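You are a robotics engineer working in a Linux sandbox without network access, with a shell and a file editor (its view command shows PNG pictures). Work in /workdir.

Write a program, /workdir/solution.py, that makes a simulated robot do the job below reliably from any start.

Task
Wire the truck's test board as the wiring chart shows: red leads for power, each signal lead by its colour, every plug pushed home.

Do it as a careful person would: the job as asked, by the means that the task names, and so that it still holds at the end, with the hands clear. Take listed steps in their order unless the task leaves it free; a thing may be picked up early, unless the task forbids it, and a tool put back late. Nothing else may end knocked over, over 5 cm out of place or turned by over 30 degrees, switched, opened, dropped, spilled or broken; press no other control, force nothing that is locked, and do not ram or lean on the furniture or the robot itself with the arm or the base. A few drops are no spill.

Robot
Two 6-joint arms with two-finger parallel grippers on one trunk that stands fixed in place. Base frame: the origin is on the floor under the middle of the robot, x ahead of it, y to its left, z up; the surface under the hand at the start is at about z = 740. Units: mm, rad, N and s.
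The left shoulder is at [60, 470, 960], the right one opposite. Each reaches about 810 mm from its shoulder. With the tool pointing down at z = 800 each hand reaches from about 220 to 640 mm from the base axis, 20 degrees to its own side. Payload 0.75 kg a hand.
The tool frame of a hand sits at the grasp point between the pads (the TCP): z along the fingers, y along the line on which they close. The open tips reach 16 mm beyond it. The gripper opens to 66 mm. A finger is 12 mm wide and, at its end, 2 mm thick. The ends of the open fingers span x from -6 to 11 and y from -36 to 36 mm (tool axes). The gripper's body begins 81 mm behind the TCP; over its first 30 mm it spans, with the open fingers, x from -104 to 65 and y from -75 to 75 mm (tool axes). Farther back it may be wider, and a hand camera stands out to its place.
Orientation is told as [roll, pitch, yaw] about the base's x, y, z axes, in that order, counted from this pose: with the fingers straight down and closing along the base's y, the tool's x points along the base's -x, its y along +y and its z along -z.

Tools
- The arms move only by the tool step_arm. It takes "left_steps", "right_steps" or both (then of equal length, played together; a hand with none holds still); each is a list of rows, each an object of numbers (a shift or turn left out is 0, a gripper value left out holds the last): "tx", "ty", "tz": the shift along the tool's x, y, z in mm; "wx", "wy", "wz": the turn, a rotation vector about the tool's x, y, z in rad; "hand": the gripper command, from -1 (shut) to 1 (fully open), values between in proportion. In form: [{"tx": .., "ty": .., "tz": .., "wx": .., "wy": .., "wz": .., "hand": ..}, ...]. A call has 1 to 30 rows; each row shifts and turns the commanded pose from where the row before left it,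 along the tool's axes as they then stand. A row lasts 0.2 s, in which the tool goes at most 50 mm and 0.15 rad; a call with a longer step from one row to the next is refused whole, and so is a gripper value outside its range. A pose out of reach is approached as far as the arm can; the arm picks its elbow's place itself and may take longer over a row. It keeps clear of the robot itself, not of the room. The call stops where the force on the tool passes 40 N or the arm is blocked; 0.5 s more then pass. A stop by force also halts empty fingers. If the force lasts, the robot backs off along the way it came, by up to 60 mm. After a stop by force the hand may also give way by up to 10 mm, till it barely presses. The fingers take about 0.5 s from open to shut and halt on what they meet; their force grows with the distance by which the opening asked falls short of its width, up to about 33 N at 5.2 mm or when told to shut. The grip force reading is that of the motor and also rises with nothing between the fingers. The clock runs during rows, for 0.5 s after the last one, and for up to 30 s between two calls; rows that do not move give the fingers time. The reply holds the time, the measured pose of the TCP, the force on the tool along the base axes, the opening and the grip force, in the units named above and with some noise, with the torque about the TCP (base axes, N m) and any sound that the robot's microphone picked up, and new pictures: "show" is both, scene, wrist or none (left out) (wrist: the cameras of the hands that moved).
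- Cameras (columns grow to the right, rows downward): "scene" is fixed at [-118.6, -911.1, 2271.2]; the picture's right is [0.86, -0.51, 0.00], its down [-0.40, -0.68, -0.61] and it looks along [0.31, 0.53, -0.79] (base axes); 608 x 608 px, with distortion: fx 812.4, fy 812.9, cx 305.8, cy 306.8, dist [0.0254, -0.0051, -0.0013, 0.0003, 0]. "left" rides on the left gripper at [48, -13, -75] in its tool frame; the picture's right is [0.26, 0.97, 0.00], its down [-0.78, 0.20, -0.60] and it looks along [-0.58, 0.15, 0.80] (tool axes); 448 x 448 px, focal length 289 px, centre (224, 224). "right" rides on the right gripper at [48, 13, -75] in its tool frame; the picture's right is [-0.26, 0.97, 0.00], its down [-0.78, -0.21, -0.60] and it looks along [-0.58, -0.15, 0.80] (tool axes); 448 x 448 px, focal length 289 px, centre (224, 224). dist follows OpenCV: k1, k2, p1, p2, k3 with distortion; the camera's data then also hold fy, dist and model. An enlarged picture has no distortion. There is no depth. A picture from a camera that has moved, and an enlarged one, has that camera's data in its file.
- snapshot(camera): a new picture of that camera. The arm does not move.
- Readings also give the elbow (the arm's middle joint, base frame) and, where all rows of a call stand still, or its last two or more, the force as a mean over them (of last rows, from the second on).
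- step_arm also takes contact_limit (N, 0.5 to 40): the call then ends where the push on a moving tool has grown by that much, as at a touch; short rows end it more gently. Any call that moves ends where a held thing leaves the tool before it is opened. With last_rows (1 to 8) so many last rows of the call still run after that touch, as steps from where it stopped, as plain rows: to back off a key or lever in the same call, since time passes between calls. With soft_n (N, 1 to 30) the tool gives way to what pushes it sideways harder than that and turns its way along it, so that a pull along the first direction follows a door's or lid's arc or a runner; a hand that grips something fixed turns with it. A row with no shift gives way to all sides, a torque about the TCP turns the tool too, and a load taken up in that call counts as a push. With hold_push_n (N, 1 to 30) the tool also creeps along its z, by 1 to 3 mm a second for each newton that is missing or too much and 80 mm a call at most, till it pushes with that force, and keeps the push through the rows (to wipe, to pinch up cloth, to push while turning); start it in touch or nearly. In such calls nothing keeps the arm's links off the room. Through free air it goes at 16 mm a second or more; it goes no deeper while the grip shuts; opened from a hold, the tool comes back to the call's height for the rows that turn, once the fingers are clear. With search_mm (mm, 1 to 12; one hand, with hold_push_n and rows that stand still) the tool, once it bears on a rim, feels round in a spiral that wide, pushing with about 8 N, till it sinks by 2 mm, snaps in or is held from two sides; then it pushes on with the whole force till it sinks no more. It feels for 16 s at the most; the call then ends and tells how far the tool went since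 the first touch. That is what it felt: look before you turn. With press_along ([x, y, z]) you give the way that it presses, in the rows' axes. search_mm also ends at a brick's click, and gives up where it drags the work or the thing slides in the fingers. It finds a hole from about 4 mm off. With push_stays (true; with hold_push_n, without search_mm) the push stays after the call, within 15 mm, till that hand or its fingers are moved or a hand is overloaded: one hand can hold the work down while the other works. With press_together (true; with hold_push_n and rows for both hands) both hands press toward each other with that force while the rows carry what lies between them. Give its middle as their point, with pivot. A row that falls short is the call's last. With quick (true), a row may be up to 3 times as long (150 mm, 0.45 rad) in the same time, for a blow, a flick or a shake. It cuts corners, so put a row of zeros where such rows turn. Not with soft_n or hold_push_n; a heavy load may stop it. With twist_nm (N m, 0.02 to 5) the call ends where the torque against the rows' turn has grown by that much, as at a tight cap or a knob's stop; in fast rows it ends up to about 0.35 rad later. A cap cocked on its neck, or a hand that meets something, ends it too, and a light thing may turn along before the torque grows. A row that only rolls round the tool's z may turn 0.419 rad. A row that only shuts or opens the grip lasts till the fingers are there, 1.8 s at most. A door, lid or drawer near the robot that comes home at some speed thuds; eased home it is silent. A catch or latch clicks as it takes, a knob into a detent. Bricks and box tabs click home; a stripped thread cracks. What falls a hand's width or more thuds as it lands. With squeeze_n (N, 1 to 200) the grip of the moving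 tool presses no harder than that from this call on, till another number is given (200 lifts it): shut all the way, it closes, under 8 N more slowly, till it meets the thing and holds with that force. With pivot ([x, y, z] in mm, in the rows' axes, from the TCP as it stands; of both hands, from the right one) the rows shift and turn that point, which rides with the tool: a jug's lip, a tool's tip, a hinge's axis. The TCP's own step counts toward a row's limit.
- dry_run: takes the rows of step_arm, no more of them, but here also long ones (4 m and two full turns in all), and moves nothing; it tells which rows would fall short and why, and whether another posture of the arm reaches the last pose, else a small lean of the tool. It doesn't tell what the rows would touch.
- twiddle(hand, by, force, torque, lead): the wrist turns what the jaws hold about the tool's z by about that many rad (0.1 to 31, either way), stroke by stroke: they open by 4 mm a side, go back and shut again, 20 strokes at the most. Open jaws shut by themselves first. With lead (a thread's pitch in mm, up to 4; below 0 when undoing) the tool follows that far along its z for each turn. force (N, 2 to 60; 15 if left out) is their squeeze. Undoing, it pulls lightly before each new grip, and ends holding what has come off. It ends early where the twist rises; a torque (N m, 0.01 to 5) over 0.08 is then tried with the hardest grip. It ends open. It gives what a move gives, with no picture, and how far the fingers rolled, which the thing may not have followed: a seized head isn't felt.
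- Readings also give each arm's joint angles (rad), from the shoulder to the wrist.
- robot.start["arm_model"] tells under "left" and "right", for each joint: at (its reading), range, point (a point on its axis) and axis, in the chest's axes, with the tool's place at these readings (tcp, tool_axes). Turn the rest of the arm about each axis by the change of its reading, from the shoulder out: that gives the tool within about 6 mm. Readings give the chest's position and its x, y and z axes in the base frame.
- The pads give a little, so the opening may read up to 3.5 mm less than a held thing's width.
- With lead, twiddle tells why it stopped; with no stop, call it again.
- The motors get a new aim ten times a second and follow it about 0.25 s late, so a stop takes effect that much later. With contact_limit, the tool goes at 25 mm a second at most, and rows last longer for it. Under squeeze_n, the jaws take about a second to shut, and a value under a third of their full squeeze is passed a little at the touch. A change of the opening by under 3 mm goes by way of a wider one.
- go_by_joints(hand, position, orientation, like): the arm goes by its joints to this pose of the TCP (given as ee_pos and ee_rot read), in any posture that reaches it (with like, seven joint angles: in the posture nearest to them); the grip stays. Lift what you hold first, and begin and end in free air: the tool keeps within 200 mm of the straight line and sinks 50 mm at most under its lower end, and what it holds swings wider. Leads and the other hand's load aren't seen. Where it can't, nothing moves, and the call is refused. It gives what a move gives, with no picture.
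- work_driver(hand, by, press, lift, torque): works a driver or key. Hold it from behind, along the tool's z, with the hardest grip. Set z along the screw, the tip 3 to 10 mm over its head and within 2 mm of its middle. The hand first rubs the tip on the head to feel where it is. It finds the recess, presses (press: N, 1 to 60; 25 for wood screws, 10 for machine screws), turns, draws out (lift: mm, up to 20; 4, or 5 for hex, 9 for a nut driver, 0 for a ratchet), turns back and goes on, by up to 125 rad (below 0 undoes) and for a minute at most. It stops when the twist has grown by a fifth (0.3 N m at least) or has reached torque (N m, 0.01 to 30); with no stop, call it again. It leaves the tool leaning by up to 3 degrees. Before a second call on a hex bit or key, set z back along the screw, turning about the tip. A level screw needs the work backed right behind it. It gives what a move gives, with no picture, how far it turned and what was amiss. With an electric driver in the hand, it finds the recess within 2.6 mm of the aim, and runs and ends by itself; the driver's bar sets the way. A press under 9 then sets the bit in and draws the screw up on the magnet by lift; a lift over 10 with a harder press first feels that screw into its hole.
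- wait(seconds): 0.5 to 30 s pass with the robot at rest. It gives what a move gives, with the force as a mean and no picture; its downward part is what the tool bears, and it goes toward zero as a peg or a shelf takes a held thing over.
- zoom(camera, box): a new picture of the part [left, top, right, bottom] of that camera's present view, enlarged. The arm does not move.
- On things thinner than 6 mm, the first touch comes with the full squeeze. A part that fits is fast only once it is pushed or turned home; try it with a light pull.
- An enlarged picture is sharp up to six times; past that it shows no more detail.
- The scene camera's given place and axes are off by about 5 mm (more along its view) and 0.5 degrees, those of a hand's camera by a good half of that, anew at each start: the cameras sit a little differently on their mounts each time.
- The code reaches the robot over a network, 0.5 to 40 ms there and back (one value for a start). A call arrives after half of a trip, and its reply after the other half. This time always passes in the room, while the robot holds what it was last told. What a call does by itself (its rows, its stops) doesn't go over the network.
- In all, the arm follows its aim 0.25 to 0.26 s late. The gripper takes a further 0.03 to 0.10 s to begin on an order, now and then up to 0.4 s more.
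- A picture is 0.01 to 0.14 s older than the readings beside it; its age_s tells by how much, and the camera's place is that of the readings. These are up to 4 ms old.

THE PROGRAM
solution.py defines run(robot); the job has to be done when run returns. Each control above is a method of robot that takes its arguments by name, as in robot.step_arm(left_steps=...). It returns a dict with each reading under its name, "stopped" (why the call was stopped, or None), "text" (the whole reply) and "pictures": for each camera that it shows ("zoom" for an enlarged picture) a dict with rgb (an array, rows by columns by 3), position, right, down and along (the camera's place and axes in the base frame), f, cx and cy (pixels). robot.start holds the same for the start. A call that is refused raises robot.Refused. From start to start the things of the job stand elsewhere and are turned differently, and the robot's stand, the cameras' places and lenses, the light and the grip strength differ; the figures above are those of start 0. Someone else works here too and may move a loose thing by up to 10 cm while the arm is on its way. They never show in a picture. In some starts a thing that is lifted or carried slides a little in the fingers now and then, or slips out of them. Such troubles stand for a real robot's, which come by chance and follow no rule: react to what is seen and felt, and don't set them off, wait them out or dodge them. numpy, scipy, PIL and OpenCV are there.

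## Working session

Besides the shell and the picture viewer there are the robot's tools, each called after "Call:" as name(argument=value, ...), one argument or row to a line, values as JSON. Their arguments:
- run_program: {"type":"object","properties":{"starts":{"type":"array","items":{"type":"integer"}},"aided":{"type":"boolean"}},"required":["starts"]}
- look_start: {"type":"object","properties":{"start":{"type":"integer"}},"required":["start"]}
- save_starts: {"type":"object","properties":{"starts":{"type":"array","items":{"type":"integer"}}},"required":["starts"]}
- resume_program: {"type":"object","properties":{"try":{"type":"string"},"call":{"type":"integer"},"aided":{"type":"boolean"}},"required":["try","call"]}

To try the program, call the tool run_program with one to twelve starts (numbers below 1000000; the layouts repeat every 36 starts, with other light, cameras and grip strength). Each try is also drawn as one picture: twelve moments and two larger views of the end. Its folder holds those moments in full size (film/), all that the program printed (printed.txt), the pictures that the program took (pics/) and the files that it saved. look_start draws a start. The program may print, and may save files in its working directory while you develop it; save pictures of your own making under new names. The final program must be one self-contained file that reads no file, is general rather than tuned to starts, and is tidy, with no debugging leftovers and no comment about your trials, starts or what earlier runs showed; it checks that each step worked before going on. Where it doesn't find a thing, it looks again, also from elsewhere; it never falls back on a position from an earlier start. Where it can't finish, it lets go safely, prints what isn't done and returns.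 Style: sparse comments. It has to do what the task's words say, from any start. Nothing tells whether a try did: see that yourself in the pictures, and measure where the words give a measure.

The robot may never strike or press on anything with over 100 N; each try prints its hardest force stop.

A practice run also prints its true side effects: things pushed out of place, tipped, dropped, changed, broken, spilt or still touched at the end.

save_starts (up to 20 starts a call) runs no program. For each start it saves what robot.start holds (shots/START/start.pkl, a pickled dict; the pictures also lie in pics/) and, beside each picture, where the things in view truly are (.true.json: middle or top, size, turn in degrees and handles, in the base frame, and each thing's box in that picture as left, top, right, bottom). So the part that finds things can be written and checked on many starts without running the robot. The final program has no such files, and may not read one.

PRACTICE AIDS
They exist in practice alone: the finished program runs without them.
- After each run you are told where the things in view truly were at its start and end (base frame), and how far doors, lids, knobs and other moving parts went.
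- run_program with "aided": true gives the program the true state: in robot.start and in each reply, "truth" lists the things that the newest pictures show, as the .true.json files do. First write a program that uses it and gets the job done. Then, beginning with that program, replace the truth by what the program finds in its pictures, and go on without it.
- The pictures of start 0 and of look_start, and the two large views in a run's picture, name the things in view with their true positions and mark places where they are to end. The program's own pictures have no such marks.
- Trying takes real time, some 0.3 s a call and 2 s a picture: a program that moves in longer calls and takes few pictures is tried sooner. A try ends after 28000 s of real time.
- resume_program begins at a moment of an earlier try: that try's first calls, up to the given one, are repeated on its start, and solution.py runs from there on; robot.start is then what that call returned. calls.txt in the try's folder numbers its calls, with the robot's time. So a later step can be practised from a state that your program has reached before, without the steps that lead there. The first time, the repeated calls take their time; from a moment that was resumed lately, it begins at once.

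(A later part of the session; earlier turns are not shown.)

Call:
run_program(
  starts=[1,2,3,4,5,6,7,9,10,11,13,18],
)

```text
start 1: the program ran to its end; ended at 1691 s after 1325 calls; force stops 2, the hardest at 51 N; side effects: none; picture: runs/018_start1/film.png
truly, at the start (base frame, mm): red power lead middle [393.0, 367.0, 743.0]; power plug middle [484.0, 397.0, 744.0], turned -85.0 degrees; power plug middle [487.0, 355.0, 744.0], turned -85.0 degrees; red power lead middle [382.0, 223.0, 743.0]; power plug middle [464.0, 259.0, 744.0], turned -68.0 degrees; power plug middle [480.0, 220.0, 744.0], turned -68.0 degrees; red power lead middle [289.0, 147.0, 743.0]; power plug middle [381.0, 170.0, 745.0], turned -89.0 degrees; power plug middle [383.0, 128.0, 744.0], turned -89.0 degrees; red power lead middle [397.0, 163.0, 743.0]; power plug middle [492.0, 163.0, 744.0], turned -103.0 degrees; power plug middle [483.0, 122.0, 744.0], turned -103.0 degrees; red power lead middle [328.0, -71.0, 743.0]; power plug middle [396.0, -4.0, 745.0], turned -58.0 degrees; power plug middle [418.0, -40.0, 745.0], turned -58.0 degrees; black signal lead middle [425.0, -189.0, 742.0]
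truly, at the end (base frame, mm): red power lead middle [434.0, 45.0, 758.0]; power plug middle [524.0, 87.0, 772.0], turned -90.0 degrees; power plug middle [525.0, 3.0, 772.0], turned -90.0 degrees; red power lead middle [438.0, 285.0, 757.0]; power plug middle [524.0, 339.0, 772.0], turned -90.0 degrees; power plug middle [524.0, 213.0, 772.0], turned -90.0 degrees; red power lead middle [434.0, 214.0, 760.0]; power plug middle [524.0, 255.0, 772.0], turned -90.0 degrees; power plug middle [524.0, 171.0, 772.0], turned -90.0 degrees; red power lead middle [441.0, 213.0, 759.0]; power plug middle [524.0, 297.0, 772.0], turned -90.0 degrees; power plug middle [524.0, 129.0, 772.0], turned -90.0 degrees; red power lead middle [464.0, -6.0, 762.0]; power plug middle [524.0, 45.0, 772.0], turned 90.0 degrees; power plug middle [524.0, -39.0, 774.0], turned -90.0 degrees; black signal lead middle [481.0, -108.0, 752.0]
Not done: the black lead between sockets 11 and 14, counted from the left.
real 2259 s, cpu 102 s, sim 1691 s, 1325 calls, home 19

start 2: the program ran to its end; ended at 937 s after 713 calls; force stops 15, the hardest at 53 N; side effects: none; picture: runs/018_start2/film.png
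truly, at the start (base frame, mm): red power lead middle [332.0, 303.0, 743.0]; power plug middle [416.0, 349.0, 744.0], turned -74.0 degrees; power plug middle [427.0, 308.0, 744.0], turned -74.0 degrees; red power lead middle [475.0, 191.0, 743.0]; power plug middle [545.0, 199.0, 744.0], turned -61.0 degrees; power plug middle [565.0, 162.0, 744.0], turned -61.0 degrees; red power lead middle [328.0, 140.0, 744.0]; power plug middle [411.0, 176.0, 744.0], turned -82.0 degrees; power plug middle [426.0, 141.0, 744.0], turned -80.0 degrees; red power lead middle [323.0, 88.0, 744.0]; power plug middle [413.0, 75.0, 745.0], turned -114.0 degrees; power plug middle [407.0, 37.0, 745.0], turned -112.0 degrees; red power lead middle [433.0, 35.0, 743.0]; power plug middle [525.0, 58.0, 744.0], turned -89.0 degrees; power plug middle [526.0, 16.0, 744.0], turned -89.0 degrees; black signal lead middle [459.0, -177.0, 742.0]
truly, at the end (base frame, mm): red power lead middle [486.0, 275.0, 760.0]; power plug middle [575.0, 339.0, 772.0], turned -90.0 degrees; power plug middle [574.0, 213.0, 772.0], turned -90.0 degrees; red power lead middle [497.0, 247.0, 758.0]; power plug middle [574.0, 255.0, 772.0], turned -90.0 degrees; power plug middle [574.0, 171.0, 772.0], turned -90.0 degrees; red power lead middle [493.0, 205.0, 758.0]; power plug middle [575.0, 297.0, 772.0], turned -90.0 degrees; power plug middle [574.0, 129.0, 772.0], turned -90.0 degrees; red power lead middle [500.0, 84.0, 760.0]; power plug middle [575.0, 87.0, 772.0], turned -90.0 degrees; power plug middle [574.0, 4.0, 772.0], turned -93.0 degrees; red power lead middle [484.0, 0.0, 757.0]; power plug middle [574.0, 45.0, 772.0], turned -90.0 degrees; power plug middle [575.0, -39.0, 772.0], turned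 -90.0 degrees; black signal lead middle [487.0, -144.0, 754.0]
real 1132 s, cpu 52 s, sim 937 s, 713 calls, home 20

start 3: the program ran to its end; ended at 1560 s after 1200 calls; force stops 0; side effects: none; picture: runs/018_start3/film.png
truly, at the start (base frame, mm): red power lead middle [277.0, 383.0, 743.0]; power plug middle [372.0, 375.0, 744.0], turned -108.0 degrees; power plug middle [359.0, 335.0, 744.0], turned -108.0 degrees; red power lead middle [411.0, 299.0, 743.0]; power plug middle [485.0, 360.0, 744.0], turned -63.0 degrees; power plug middle [503.0, 322.0, 744.0], turned -63.0 degrees; red power lead middle [419.0, 248.0, 743.0]; power plug middle [513.0, 276.0, 744.0], turned -110.0 degrees; power plug middle [498.0, 237.0, 744.0], turned -110.0 degrees; red power lead middle [377.0, 152.0, 743.0]; power plug middle [470.0, 134.0, 744.0], turned -114.0 degrees; power plug middle [453.0, 95.0, 744.0], turned -114.0 degrees; red power lead middle [338.0, 54.0, 743.0]; power plug middle [433.0, 48.0, 744.0], turned -107.0 degrees; power plug middle [421.0, 7.0, 745.0], turned -107.0 degrees; black signal lead middle [290.0, -194.0, 742.0]
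truly, at the end (base frame, mm): red power lead middle [436.0, 326.0, 760.0]; power plug middle [524.0, 389.0, 772.0], turned -90.0 degrees; power plug middle [524.0, 263.0, 772.0], turned -90.0 degrees; red power lead middle [441.0, 263.0, 760.0]; power plug middle [524.0, 347.0, 772.0], turned -90.0 degrees; power plug middle [524.0, 179.0, 772.0], turned -90.0 degrees; red power lead middle [441.0, 238.0, 757.0]; power plug middle [524.0, 305.0, 772.0], turned -90.0 degrees; power plug middle [524.0, 221.0, 772.0], turned -90.0 degrees; red power lead middle [434.0, 95.0, 758.0]; power plug middle [524.0, 137.0, 772.0], turned -90.0 degrees; power plug middle [524.0, 53.0, 772.0], turned -90.0 degrees; red power lead middle [474.0, -76.0, 769.0]; power plug middle [473.0, -31.0, 751.0], turned -164.0 degrees; power plug middle [523.0, 9.0, 772.0], turned 99.0 degrees; black signal lead middle [452.0, -91.0, 757.0]
Not done: the red lead between sockets 8 and 10, counted from the left.
real 1794 s, cpu 98 s, sim 1560 s, 1200 calls, home 19

start 4: the program ran to its end; ended at 911 s after 711 calls; force stops 10, the hardest at 46 N; side effects: none; picture: runs/018_start4/film.png
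truly, at the start (base frame, mm): red power lead middle [412.0, 449.0, 743.0]; power plug middle [507.0, 460.0, 744.0], turned -96.0 degrees; power plug middle [502.0, 418.0, 744.0], turned -96.0 degrees; red power lead middle [386.0, 339.0, 743.0]; power plug middle [478.0, 365.0, 744.0], turned -87.0 degrees; power plug middle [480.0, 323.0, 744.0], turned -87.0 degrees; red power lead middle [288.0, 202.0, 743.0]; power plug middle [380.0, 224.0, 744.0], turned -89.0 degrees; power plug middle [381.0, 182.0, 744.0], turned -89.0 degrees; red power lead middle [410.0, 111.0, 743.0]; power plug middle [502.0, 137.0, 744.0], turned -87.0 degrees; power plug middle [504.0, 95.0, 744.0], turned -87.0 degrees; red power lead middle [405.0, -4.0, 743.0]; power plug middle [486.0, 20.0, 744.0], turned -66.0 degrees; power plug middle [503.0, -18.0, 744.0], turned -66.0 degrees; black signal lead middle [401.0, -102.0, 742.0]
truly, at the end (base frame, mm): red power lead middle [442.0, 263.0, 763.0]; power plug middle [525.0, 221.0, 772.0], turned -90.0 degrees; power plug middle [524.0, 305.0, 772.0], turned -90.0 degrees; red power lead middle [437.0, 326.0, 757.0]; power plug middle [524.0, 389.0, 772.0], turned -90.0 degrees; power plug middle [525.0, 263.0, 772.0], turned -90.0 degrees; red power lead middle [442.0, 263.0, 759.0]; power plug middle [524.0, 347.0, 772.0], turned -90.0 degrees; power plug middle [525.0, 179.0, 772.0], turned -90.0 degrees; red power lead middle [434.0, 95.0, 757.0]; power plug middle [524.0, 137.0, 772.0], turned -90.0 degrees; power plug middle [524.0, 53.0, 771.0], turned -91.0 degrees; red power lead middle [453.0, 92.0, 775.0]; power plug middle [525.0, 95.0, 772.0], turned -90.0 degrees; power plug middle [522.0, 14.0, 774.0],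 turned -102.0 degrees; black signal lead middle [437.0, -93.0, 756.0]
real 1110 s, cpu 44 s, sim 911 s, 711 calls, home 20

start 5: the program ran to its end; ended at 1218 s after 878 calls; force stops 11, the hardest at 46 N; side effects: none; picture: runs/018_start5/film.png
truly, at the start (base frame, mm): red power lead middle [470.0, 474.0, 743.0]; power plug middle [552.0, 521.0, 744.0], turned -73.0 degrees; power plug middle [564.0, 481.0, 744.0], turned -73.0 degrees; red power lead middle [459.0, 292.0, 743.0]; power plug middle [549.0, 303.0, 744.0], turned -87.0 degrees; power plug middle [551.0, 261.0, 744.0], turned -87.0 degrees; red power lead middle [388.0, 307.0, 743.0]; power plug middle [476.0, 343.0, 744.0], turned -81.0 degrees; power plug middle [482.0, 301.0, 744.0], turned -81.0 degrees; red power lead middle [472.0, 205.0, 743.0]; power plug middle [561.0, 172.0, 744.0], turned -123.0 degrees; power plug middle [538.0, 137.0, 744.0], turned -123.0 degrees; red power lead middle [355.0, 119.0, 743.0]; power plug middle [446.0, 147.0, 744.0], turned -86.0 degrees; power plug middle [449.0, 105.0, 744.0], turned -86.0 degrees; black signal lead middle [464.0, -69.0, 743.0]
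truly, at the end (base frame, mm): red power lead middle [487.0, 426.0, 757.0]; power plug middle [575.0, 489.0, 772.0], turned -90.0 degrees; power plug middle [575.0, 363.0, 772.0], turned -90.0 degrees; red power lead middle [519.0, 332.0, 775.0]; power plug middle [575.0, 405.0, 772.0], turned -90.0 degrees; power plug middle [574.0, 321.0, 772.0], turned -90.0 degrees; red power lead middle [504.0, 363.0, 769.0]; power plug middle [575.0, 279.0, 772.0], turned -90.0 degrees; power plug middle [574.0, 447.0, 772.0], turned -90.0 degrees; red power lead middle [484.0, 195.0, 758.0]; power plug middle [575.0, 237.0, 772.0], turned -90.0 degrees; power plug middle [575.0, 153.0, 772.0], turned -90.0 degrees; red power lead middle [484.0, 153.0, 759.0]; power plug middle [575.0, 195.0, 772.0], turned -90.0 degrees; power plug middle [575.0, 111.0, 772.0], turned -90.0 degrees; black signal lead middle [487.0, 5.0, 756.0]
real 1342 s, cpu 85 s, sim 1218 s, 878 calls, home 20

start 6: the program ran to its end; ended at 1058 s after 840 calls; force stops 16, the hardest at 55 N; side effects: none; picture: runs/018_start6/film.png
truly, at the start (base frame, mm): red power lead middle [384.0, 346.0, 743.0]; power plug middle [461.0, 402.0, 744.0], turned -67.0 degrees; red power lead middle [421.0, 250.0, 743.0]; power plug middle [502.0, 299.0, 744.0], turned -72.0 degrees; power plug middle [515.0, 259.0, 744.0], turned -72.0 degrees; red power lead middle [354.0, 229.0, 744.0]; power plug middle [447.0, 250.0, 745.0], turned -89.0 degrees; power plug middle [446.0, 208.0, 744.0], turned -90.0 degrees; red power lead middle [348.0, 100.0, 743.0]; power plug middle [426.0, 154.0, 744.0], turned -68.0 degrees; power plug middle [442.0, 115.0, 744.0], turned -68.0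 degrees; red power lead middle [345.0, 20.0, 744.0]; power plug middle [429.0, 65.0, 744.0], turned -75.0 degrees; power plug middle [439.0, 24.0, 745.0], turned -75.0 degrees; black signal lead middle [420.0, -325.0, 742.0]; black signal plug middle [495.0, -262.0, 745.0], turned -63.0 degrees
truly, at the end (base frame, mm): red power lead middle [436.0, 326.0, 759.0]; power plug middle [524.0, 389.0, 772.0], turned -90.0 degrees; power plug middle [524.0, 263.0, 772.0], turned -90.0 degrees; red power lead middle [436.0, 277.0, 758.0]; power plug middle [524.0, 305.0, 772.0], turned -90.0 degrees; power plug middle [524.0, 221.0, 772.0], turned -90.0 degrees; red power lead middle [263.0, 178.0, 745.0]; power plug middle [351.0, 159.0, 754.0], turned -115.0 degrees; power plug middle [354.0, 161.0, 744.0], turned -87.0 degrees; red power lead middle [452.0, 261.0, 763.0]; power plug middle [524.0, 179.0, 772.0], turned -90.0 degrees; power plug middle [524.0, 347.0, 772.0], turned -90.0 degrees; red power lead middle [434.0, 95.0, 758.0]; power plug middle [524.0, 137.0, 772.0], turned -90.0 degrees; power plug middle [524.0, 53.0, 772.0], turned -90.0 degrees; black signal lead middle [450.0, -94.0, 756.0]
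Not done: the red lead between sockets 8 and 10, counted from the left.
real 1225 s, cpu 61 s, sim 1058 s, 840 calls, home 18

start 7: the program ran to its end; ended at 1048 s after 784 calls; force stops 2, the hardest at 40 N; side effects: none; picture: runs/018_start7/film.png
truly, at the start (base frame, mm): red power lead middle [357.0, 411.0, 743.0]; power plug middle [447.0, 443.0, 744.0], turned -83.0 degrees; power plug middle [452.0, 402.0, 744.0], turned -83.0 degrees; red power lead middle [385.0, 292.0, 743.0]; power plug middle [453.0, 359.0, 744.0], turned -58.0 degrees; power plug middle [475.0, 323.0, 744.0], turned -58.0 degrees; red power lead middle [281.0, 125.0, 743.0]; power plug middle [340.0, 200.0, 744.0], turned -51.0 degrees; power plug middle [366.0, 167.0, 744.0], turned -51.0 degrees; red power lead middle [372.0, 148.0, 744.0]; power plug middle [465.0, 139.0, 744.0], turned -109.0 degrees; power plug middle [452.0, 100.0, 744.0], turned -109.0 degrees; red power lead middle [329.0, 54.0, 743.0]; power plug middle [424.0, 53.0, 744.0], turned -103.0 degrees; power plug middle [415.0, 12.0, 744.0], turned -103.0 degrees; black signal lead middle [419.0, -117.0, 742.0]
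truly, at the end (base frame, mm): red power lead middle [436.0, 327.0, 759.0]; power plug middle [524.0, 389.0, 772.0], turned -90.0 degrees; power plug middle [524.0, 263.0, 771.0], turned -90.0 degrees; red power lead middle [435.0, 273.0, 758.0]; power plug middle [524.0, 305.0, 772.0], turned -90.0 degrees; power plug middle [524.0, 221.0, 772.0], turned -90.0 degrees; red power lead middle [444.0, 50.0, 760.0]; power plug middle [524.0, 11.0, 772.0], turned -90.0 degrees; power plug middle [524.0, 95.0, 772.0], turned -90.0 degrees; red power lead middle [450.0, 259.0, 766.0]; power plug middle [524.0, 179.0, 772.0], turned -90.0 degrees; power plug middle [524.0, 347.0, 772.0], turned -90.0 degrees; red power lead middle [434.0, 95.0, 757.0]; power plug middle [524.0, 137.0, 772.0], turned -90.0 degrees; power plug middle [524.0, 53.0, 772.0], turned -90.0 degrees; black signal lead middle [439.0, -91.0, 753.0]
real 1250 s, cpu 48 s, sim 1048 s, 784 calls, home 20

start 9: the program ran to its end; ended at 1269 s after 941 calls; force stops 0; side effects: none; picture: runs/018_start9/film.png
truly, at the start (base frame, mm): red power lead middle [416.0, 279.0, 743.0]; power plug middle [485.0, 292.0, 744.0], turned -57.0 degrees; power plug middle [508.0, 257.0, 744.0], turned -57.0 degrees; red power lead middle [268.0, 244.0, 743.0]; power plug middle [360.0, 270.0, 744.0], turned -87.0 degrees; power plug middle [362.0, 228.0, 744.0], turned -87.0 degrees; red power lead middle [310.0, 179.0, 743.0]; power plug middle [405.0, 185.0, 744.0], turned -99.0 degrees; power plug middle [398.0, 143.0, 744.0], turned -99.0 degrees; red power lead middle [346.0, 80.0, 743.0]; power plug middle [441.0, 79.0, 744.0], turned -103.0 degrees; power plug middle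 [432.0, 39.0, 744.0], turned -103.0 degrees; red power lead middle [363.0, -155.0, 743.0]; power plug middle [445.0, -107.0, 744.0], turned -73.0 degrees; power plug middle [457.0, -147.0, 744.0], turned -73.0 degrees; black signal lead middle [274.0, -255.0, 742.0]
truly, at the end (base frame, mm): red power lead middle [443.0, 295.0, 757.0]; power plug middle [525.0, 339.0, 772.0], turned -90.0 degrees; power plug middle [525.0, 213.0, 772.0], turned -90.0 degrees; red power lead middle [442.0, 212.0, 761.0]; power plug middle [525.0, 171.0, 772.0], turned -90.0 degrees; power plug middle [525.0, 255.0, 772.0], turned -90.0 degrees; red power lead middle [442.0, 213.0, 758.0]; power plug middle [525.0, 297.0, 772.0], turned -90.0 degrees; power plug middle [525.0, 129.0, 772.0], turned -90.0 degrees; power plug middle [524.0, 87.0, 772.0], turned -90.0 degrees; power plug middle [524.0, 3.0, 772.0], turned -90.0 degrees; power plug middle [524.0, 45.0, 772.0], turned -90.0 degrees; power plug middle [524.0, -39.0, 772.0], turned -90.0 degrees; black signal lead middle [453.0, -139.0, 758.0]; black signal plug middle [527.0, -207.0, 772.0], turned -90.0 degrees; purple signal lead middle [434.0, -156.0, 757.0]
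real 1427 s, cpu 66 s, sim 1269 s, 941 calls, home 20

start 10: the program ran to its end; ended at 1482 s after 1109 calls; force stops 0; side effects: none; picture: runs/018_start10/film.png
truly, at the start (base frame, mm): red power lead middle [384.0, 424.0, 743.0]; power plug middle [470.0, 382.0, 744.0], turned -129.0 degrees; power plug middle [443.0, 349.0, 744.0], turned -129.0 degrees; red power lead middle [418.0, 268.0, 744.0]; power plug middle [502.0, 298.0, 744.0], turned -70.0 degrees; power plug middle [515.0, 258.0, 744.0], turned -70.0 degrees; red power lead middle [338.0, 237.0, 744.0]; power plug middle [435.0, 242.0, 744.0], turned -100.0 degrees; power plug middle [424.0, 198.0, 745.0], turned -99.0 degrees; red power lead middle [400.0, 169.0, 743.0]; power plug middle [489.0, 134.0, 744.0], turned -124.0 degrees; power plug middle [465.0, 99.0, 744.0], turned -125.0 degrees; red power lead middle [303.0, 27.0, 743.0]; power plug middle [397.0, 45.0, 745.0], turned -92.0 degrees; power plug middle [395.0, 3.0, 744.0], turned -92.0 degrees; black signal lead middle [360.0, -228.0, 743.0]
truly, at the end (base frame, mm): red power lead middle [436.0, 326.0, 759.0]; power plug middle [524.0, 389.0, 772.0], turned -90.0 degrees; power plug middle [524.0, 263.0, 772.0], turned -90.0 degrees; red power lead middle [437.0, 279.0, 757.0]; power plug middle [524.0, 305.0, 772.0], turned -90.0 degrees; power plug middle [524.0, 221.0, 772.0], turned -90.0 degrees; red power lead middle [456.0, 263.0, 767.0]; power plug middle [524.0, 179.0, 772.0], turned -90.0 degrees; power plug middle [524.0, 347.0, 772.0], turned -90.0 degrees; red power lead middle [434.0, 96.0, 757.0]; red power lead middle [441.0, -78.0, 774.0]; power plug middle [442.0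, -133.0, 753.0], turned -164.0 degrees; black signal lead middle [456.0, -115.0, 753.0]; purple signal lead middle [460.0, -53.0, 756.0]; blue signal lead middle [462.0, -223.0, 771.0]; blue signal plug middle [528.0, -325.0, 772.0], turned -90.0 degrees
Not done: the red lead between sockets 8 and 10, counted from the left.
real 1625 s, cpu 109 s, sim 1482 s, 1109 calls, home 19

start 11: the program ran to its end; ended at 833 s after 633 calls; force stops 0; side effects: none; picture: runs/018_start11/film.png
truly, at the start (base frame, mm): red power lead middle [255.0, 388.0, 743.0]; power plug middle [350.0, 397.0, 744.0], turned -97.0 degrees; power plug middle [344.0, 356.0, 745.0], turned -97.0 degrees; red power lead middle [384.0, 336.0, 743.0]; power plug middle [478.0, 319.0, 744.0], turned -114.0 degrees; power plug middle [461.0, 280.0, 744.0], turned -114.0 degrees; red power lead middle [291.0, 255.0, 743.0]; power plug middle [382.0, 227.0, 744.0], turned -121.0 degrees; power plug middle [361.0, 190.0, 744.0], turned -121.0 degrees; red power lead middle [389.0, 120.0, 743.0]; power plug middle [464.0, 178.0, 744.0], turned -66.0 degrees; power plug middle [482.0, 140.0, 744.0], turned -66.0 degrees; red power lead middle [321.0, 30.0, 743.0]; power plug middle [416.0, 33.0, 744.0], turned -101.0 degrees; power plug middle [408.0, -8.0, 744.0], turned -101.0 degrees; black signal lead middle [411.0, -196.0, 742.0]
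truly, at the end (base frame, mm): red power lead middle [453.0, 262.0, 770.0]; power plug middle [524.0, 179.0, 772.0], turned -90.0 degrees; power plug middle [524.0, 347.0, 772.0], turned -90.0 degrees; red power lead middle [437.0, 326.0, 757.0]; power plug middle [524.0, 389.0, 772.0], turned -90.0 degrees; power plug middle [524.0, 263.0, 771.0], turned -90.0 degrees; red power lead middle [434.0, 263.0, 757.0]; power plug middle [524.0, 305.0, 772.0], turned -90.0 degrees; power plug middle [524.0, 221.0, 772.0], turned -90.0 degrees; red power lead middle [434.0, 95.0, 757.0]; power plug middle [524.0, 137.0, 772.0], turned -90.0 degrees; power plug middle [524.0, 53.0, 772.0], turned -90.0 degrees; red power lead middle [433.0, 55.0, 759.0]; power plug middle [524.0, 95.0, 772.0], turned -90.0 degrees; power plug middle [524.0, 12.0, 772.0], turned -92.0 degrees; black signal lead middle [437.0, -87.0, 761.0]
real 990 s, cpu 39 s, sim 833 s, 633 calls, home 20

start 13: the program ran to its end; ended at 1500 s after 1150 calls; force stops 16, the hardest at 57 N; side effects: none; picture: runs/018_start13/film.png
truly, at the start (base frame, mm): red power lead middle [405.0, 267.0, 743.0]; power plug middle [489.0, 312.0, 744.0], turned -75.0 degrees; power plug middle [500.0, 271.0, 744.0], turned -75.0 degrees; red power lead middle [472.0, 150.0, 743.0]; power plug middle [539.0, 123.0, 744.0], turned -91.0 degrees; power plug middle [539.0, 81.0, 744.0], turned -91.0 degrees; red power lead middle [370.0, 87.0, 743.0]; power plug middle [454.0, 131.0, 744.0], turned -75.0 degrees; power plug middle [465.0, 91.0, 744.0], turned -75.0 degrees; red power lead middle [399.0, 11.0, 743.0]; power plug middle [490.0, 38.0, 744.0], turned -86.0 degrees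; power plug middle [493.0, -4.0, 744.0], turned -86.0 degrees; red power lead middle [365.0, -86.0, 743.0]; power plug middle [452.0, -49.0, 744.0], turned -80.0 degrees; power plug middle [460.0, -90.0, 744.0], turned -80.0 degrees; black signal lead middle [366.0, -335.0, 743.0]
truly, at the end (base frame, mm): red power lead middle [487.0, 226.0, 758.0]; power plug middle [574.0, 289.0, 772.0], turned -90.0 degrees; power plug middle [574.0, 163.0, 772.0], turned -90.0 degrees; red power lead middle [502.0, 6.0, 758.0]; power plug middle [550.0, 112.0, 744.0], turned -3.0 degrees; power plug middle [575.0, -89.0, 772.0], turned -90.0 degrees; red power lead middle [372.0, 61.0, 743.0]; power plug middle [466.0, 49.0, 744.0], turned -108.0 degrees; power plug middle [459.0, 32.0, 744.0], turned -97.0 degrees; red power lead middle [485.0, 1.0, 757.0]; power plug middle [574.0, 37.0, 772.0], turned -90.0 degrees; power plug middle [575.0, -47.0, 772.0], turned -90.0 degrees; red power lead middle [506.0, 165.0, 764.0]; power plug middle [574.0, 79.0, 772.0], turned -90.0 degrees; power plug middle [574.0, 247.0, 772.0], turned -90.0 degrees; black signal lead middle [495.0, -192.0, 762.0]
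Not done: the red lead between sockets 3 and 5, counted from the left.
Not done: the red lead between sockets 8 and 10, counted from the left.
real 1633 s, cpu 92 s, sim 1500 s, 1150 calls, home 17

start 18: the program ran to its end; ended at 2727 s after 2125 calls; force stops 0; side effects: none; picture: runs/018_start18/film.png
truly, at the start (base frame, mm): red power lead middle [306.0, 342.0, 745.0]; power plug middle [400.0, 359.0, 745.0], turned -93.0 degrees; power plug middle [398.0, 317.0, 745.0], turned -92.0 degrees; red power lead middle [369.0, 334.0, 743.0]; power plug middle [440.0, 270.0, 744.0], turned -119.0 degrees; red power lead middle [263.0, 184.0, 743.0]; power plug middle [358.0, 172.0, 744.0], turned -110.0 degrees; power plug middle [343.0, 133.0, 744.0], turned -110.0 degrees; red power lead middle [254.0, 82.0, 743.0]; power plug middle [349.0, 91.0, 744.0], turned -98.0 degrees; power plug middle [343.0, 49.0, 744.0], turned -98.0 degrees; red power lead middle [353.0, -22.0, 745.0]; power plug middle [446.0, -44.0, 745.0], turned -117.0 degrees; power plug middle [427.0, -82.0, 744.0], turned -116.0 degrees; black signal lead middle [347.0, -335.0, 743.0]; black signal plug middle [425.0, -281.0, 745.0], turned -63.0 degrees
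truly, at the end (base frame, mm): red power lead middle [391.0, 214.0, 761.0]; power plug middle [475.0, 297.0, 772.0], turned -90.0 degrees; power plug middle [474.0, 129.0, 771.0], turned -90.0 degrees; red power lead middle [387.0, 276.0, 757.0]; power plug middle [474.0, 339.0, 772.0], turned -90.0 degrees; power plug middle [474.0, 213.0, 772.0], turned -90.0 degrees; red power lead middle [384.0, 212.0, 758.0]; power plug middle [474.0, 255.0, 772.0], turned -90.0 degrees; power plug middle [475.0, 171.0, 772.0], turned -90.0 degrees; red power lead middle [386.0, 38.0, 758.0]; power plug middle [474.0, 87.0, 772.0], turned -90.0 degrees; power plug middle [474.0, 3.0, 772.0], turned -90.0 degrees; red power lead middle [386.0, -5.0, 754.0]; power plug middle [474.0, 45.0, 771.0], turned -90.0 degrees; power plug middle [474.0, -39.0, 772.0], turned -91.0 degrees; black signal plug middle [477.0, -81.0, 772.0], turned -89.0 degrees
Not done: the blue lead between sockets 15 and 18, counted from the left.
real 3472 s, cpu 148 s, sim 2727 s, 2125 calls, home 18
```

```bash
cd /workdir; ls; ls dev; wc -l dev/p*.py; cat dev/build.sh; ls runs | tail -15
```

```text
__pycache__
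dev
dev_bak_017
out
pics
runs
shots
solution.py
start0
ba.py
ba2.py
base0.py
build.sh
dbg.py
dv.py
e0.py
e1.py
e2.py
e3.py
e4.py
e5.py
e6.py
kin.py
m1.py
m2.py
m3.py
m4.py
m5.py
m6.py
m7.py
m8.py
m9.py
mont.py
n.py
n1.py
n10.py
n2.py
n3.py
n4.py
n5.py
n6.py
n7.py
n8.py
n9.py
o1.py
o10.py
o11.py
o12.py
o13.py
o14.py
o15.py
o2.py
o3.py
o4.py
o5.py
o6.py
o7.py
o8.py
o9.py
old_p3.txt
p1_core.py
p1b_arm.py
p2_plugs.py
p3_task.py
t1.py
t2.py
t3.py
t4.py
t5.py
t6.py
u.py
  444 dev/p1_core.py
  196 dev/p1b_arm.py
  245 dev/p2_plugs.py
  578 dev/p3_task.py
 1463 total
#!/bin/bash
cd /workdir
if [ "$1" = final ]; then cat dev/p1_core.py dev/p1b_arm.py dev/p2_plugs.py dev/p3_task.py | grep -v '#D$' > solution.py
else cat dev/p1_core.py dev/p1b_arm.py dev/p2_plugs.py dev/p3_task.py dev/dbg.py $@ > solution.py; fi
python3 -m py_compile solution.py && wc -l solution.py
016_start9
017_start0
017_start1
018_start1
018_start10
018_start11
018_start13
018_start18
018_start2
018_start3
018_start4
018_start5
018_start6
018_start7
018_start9
```

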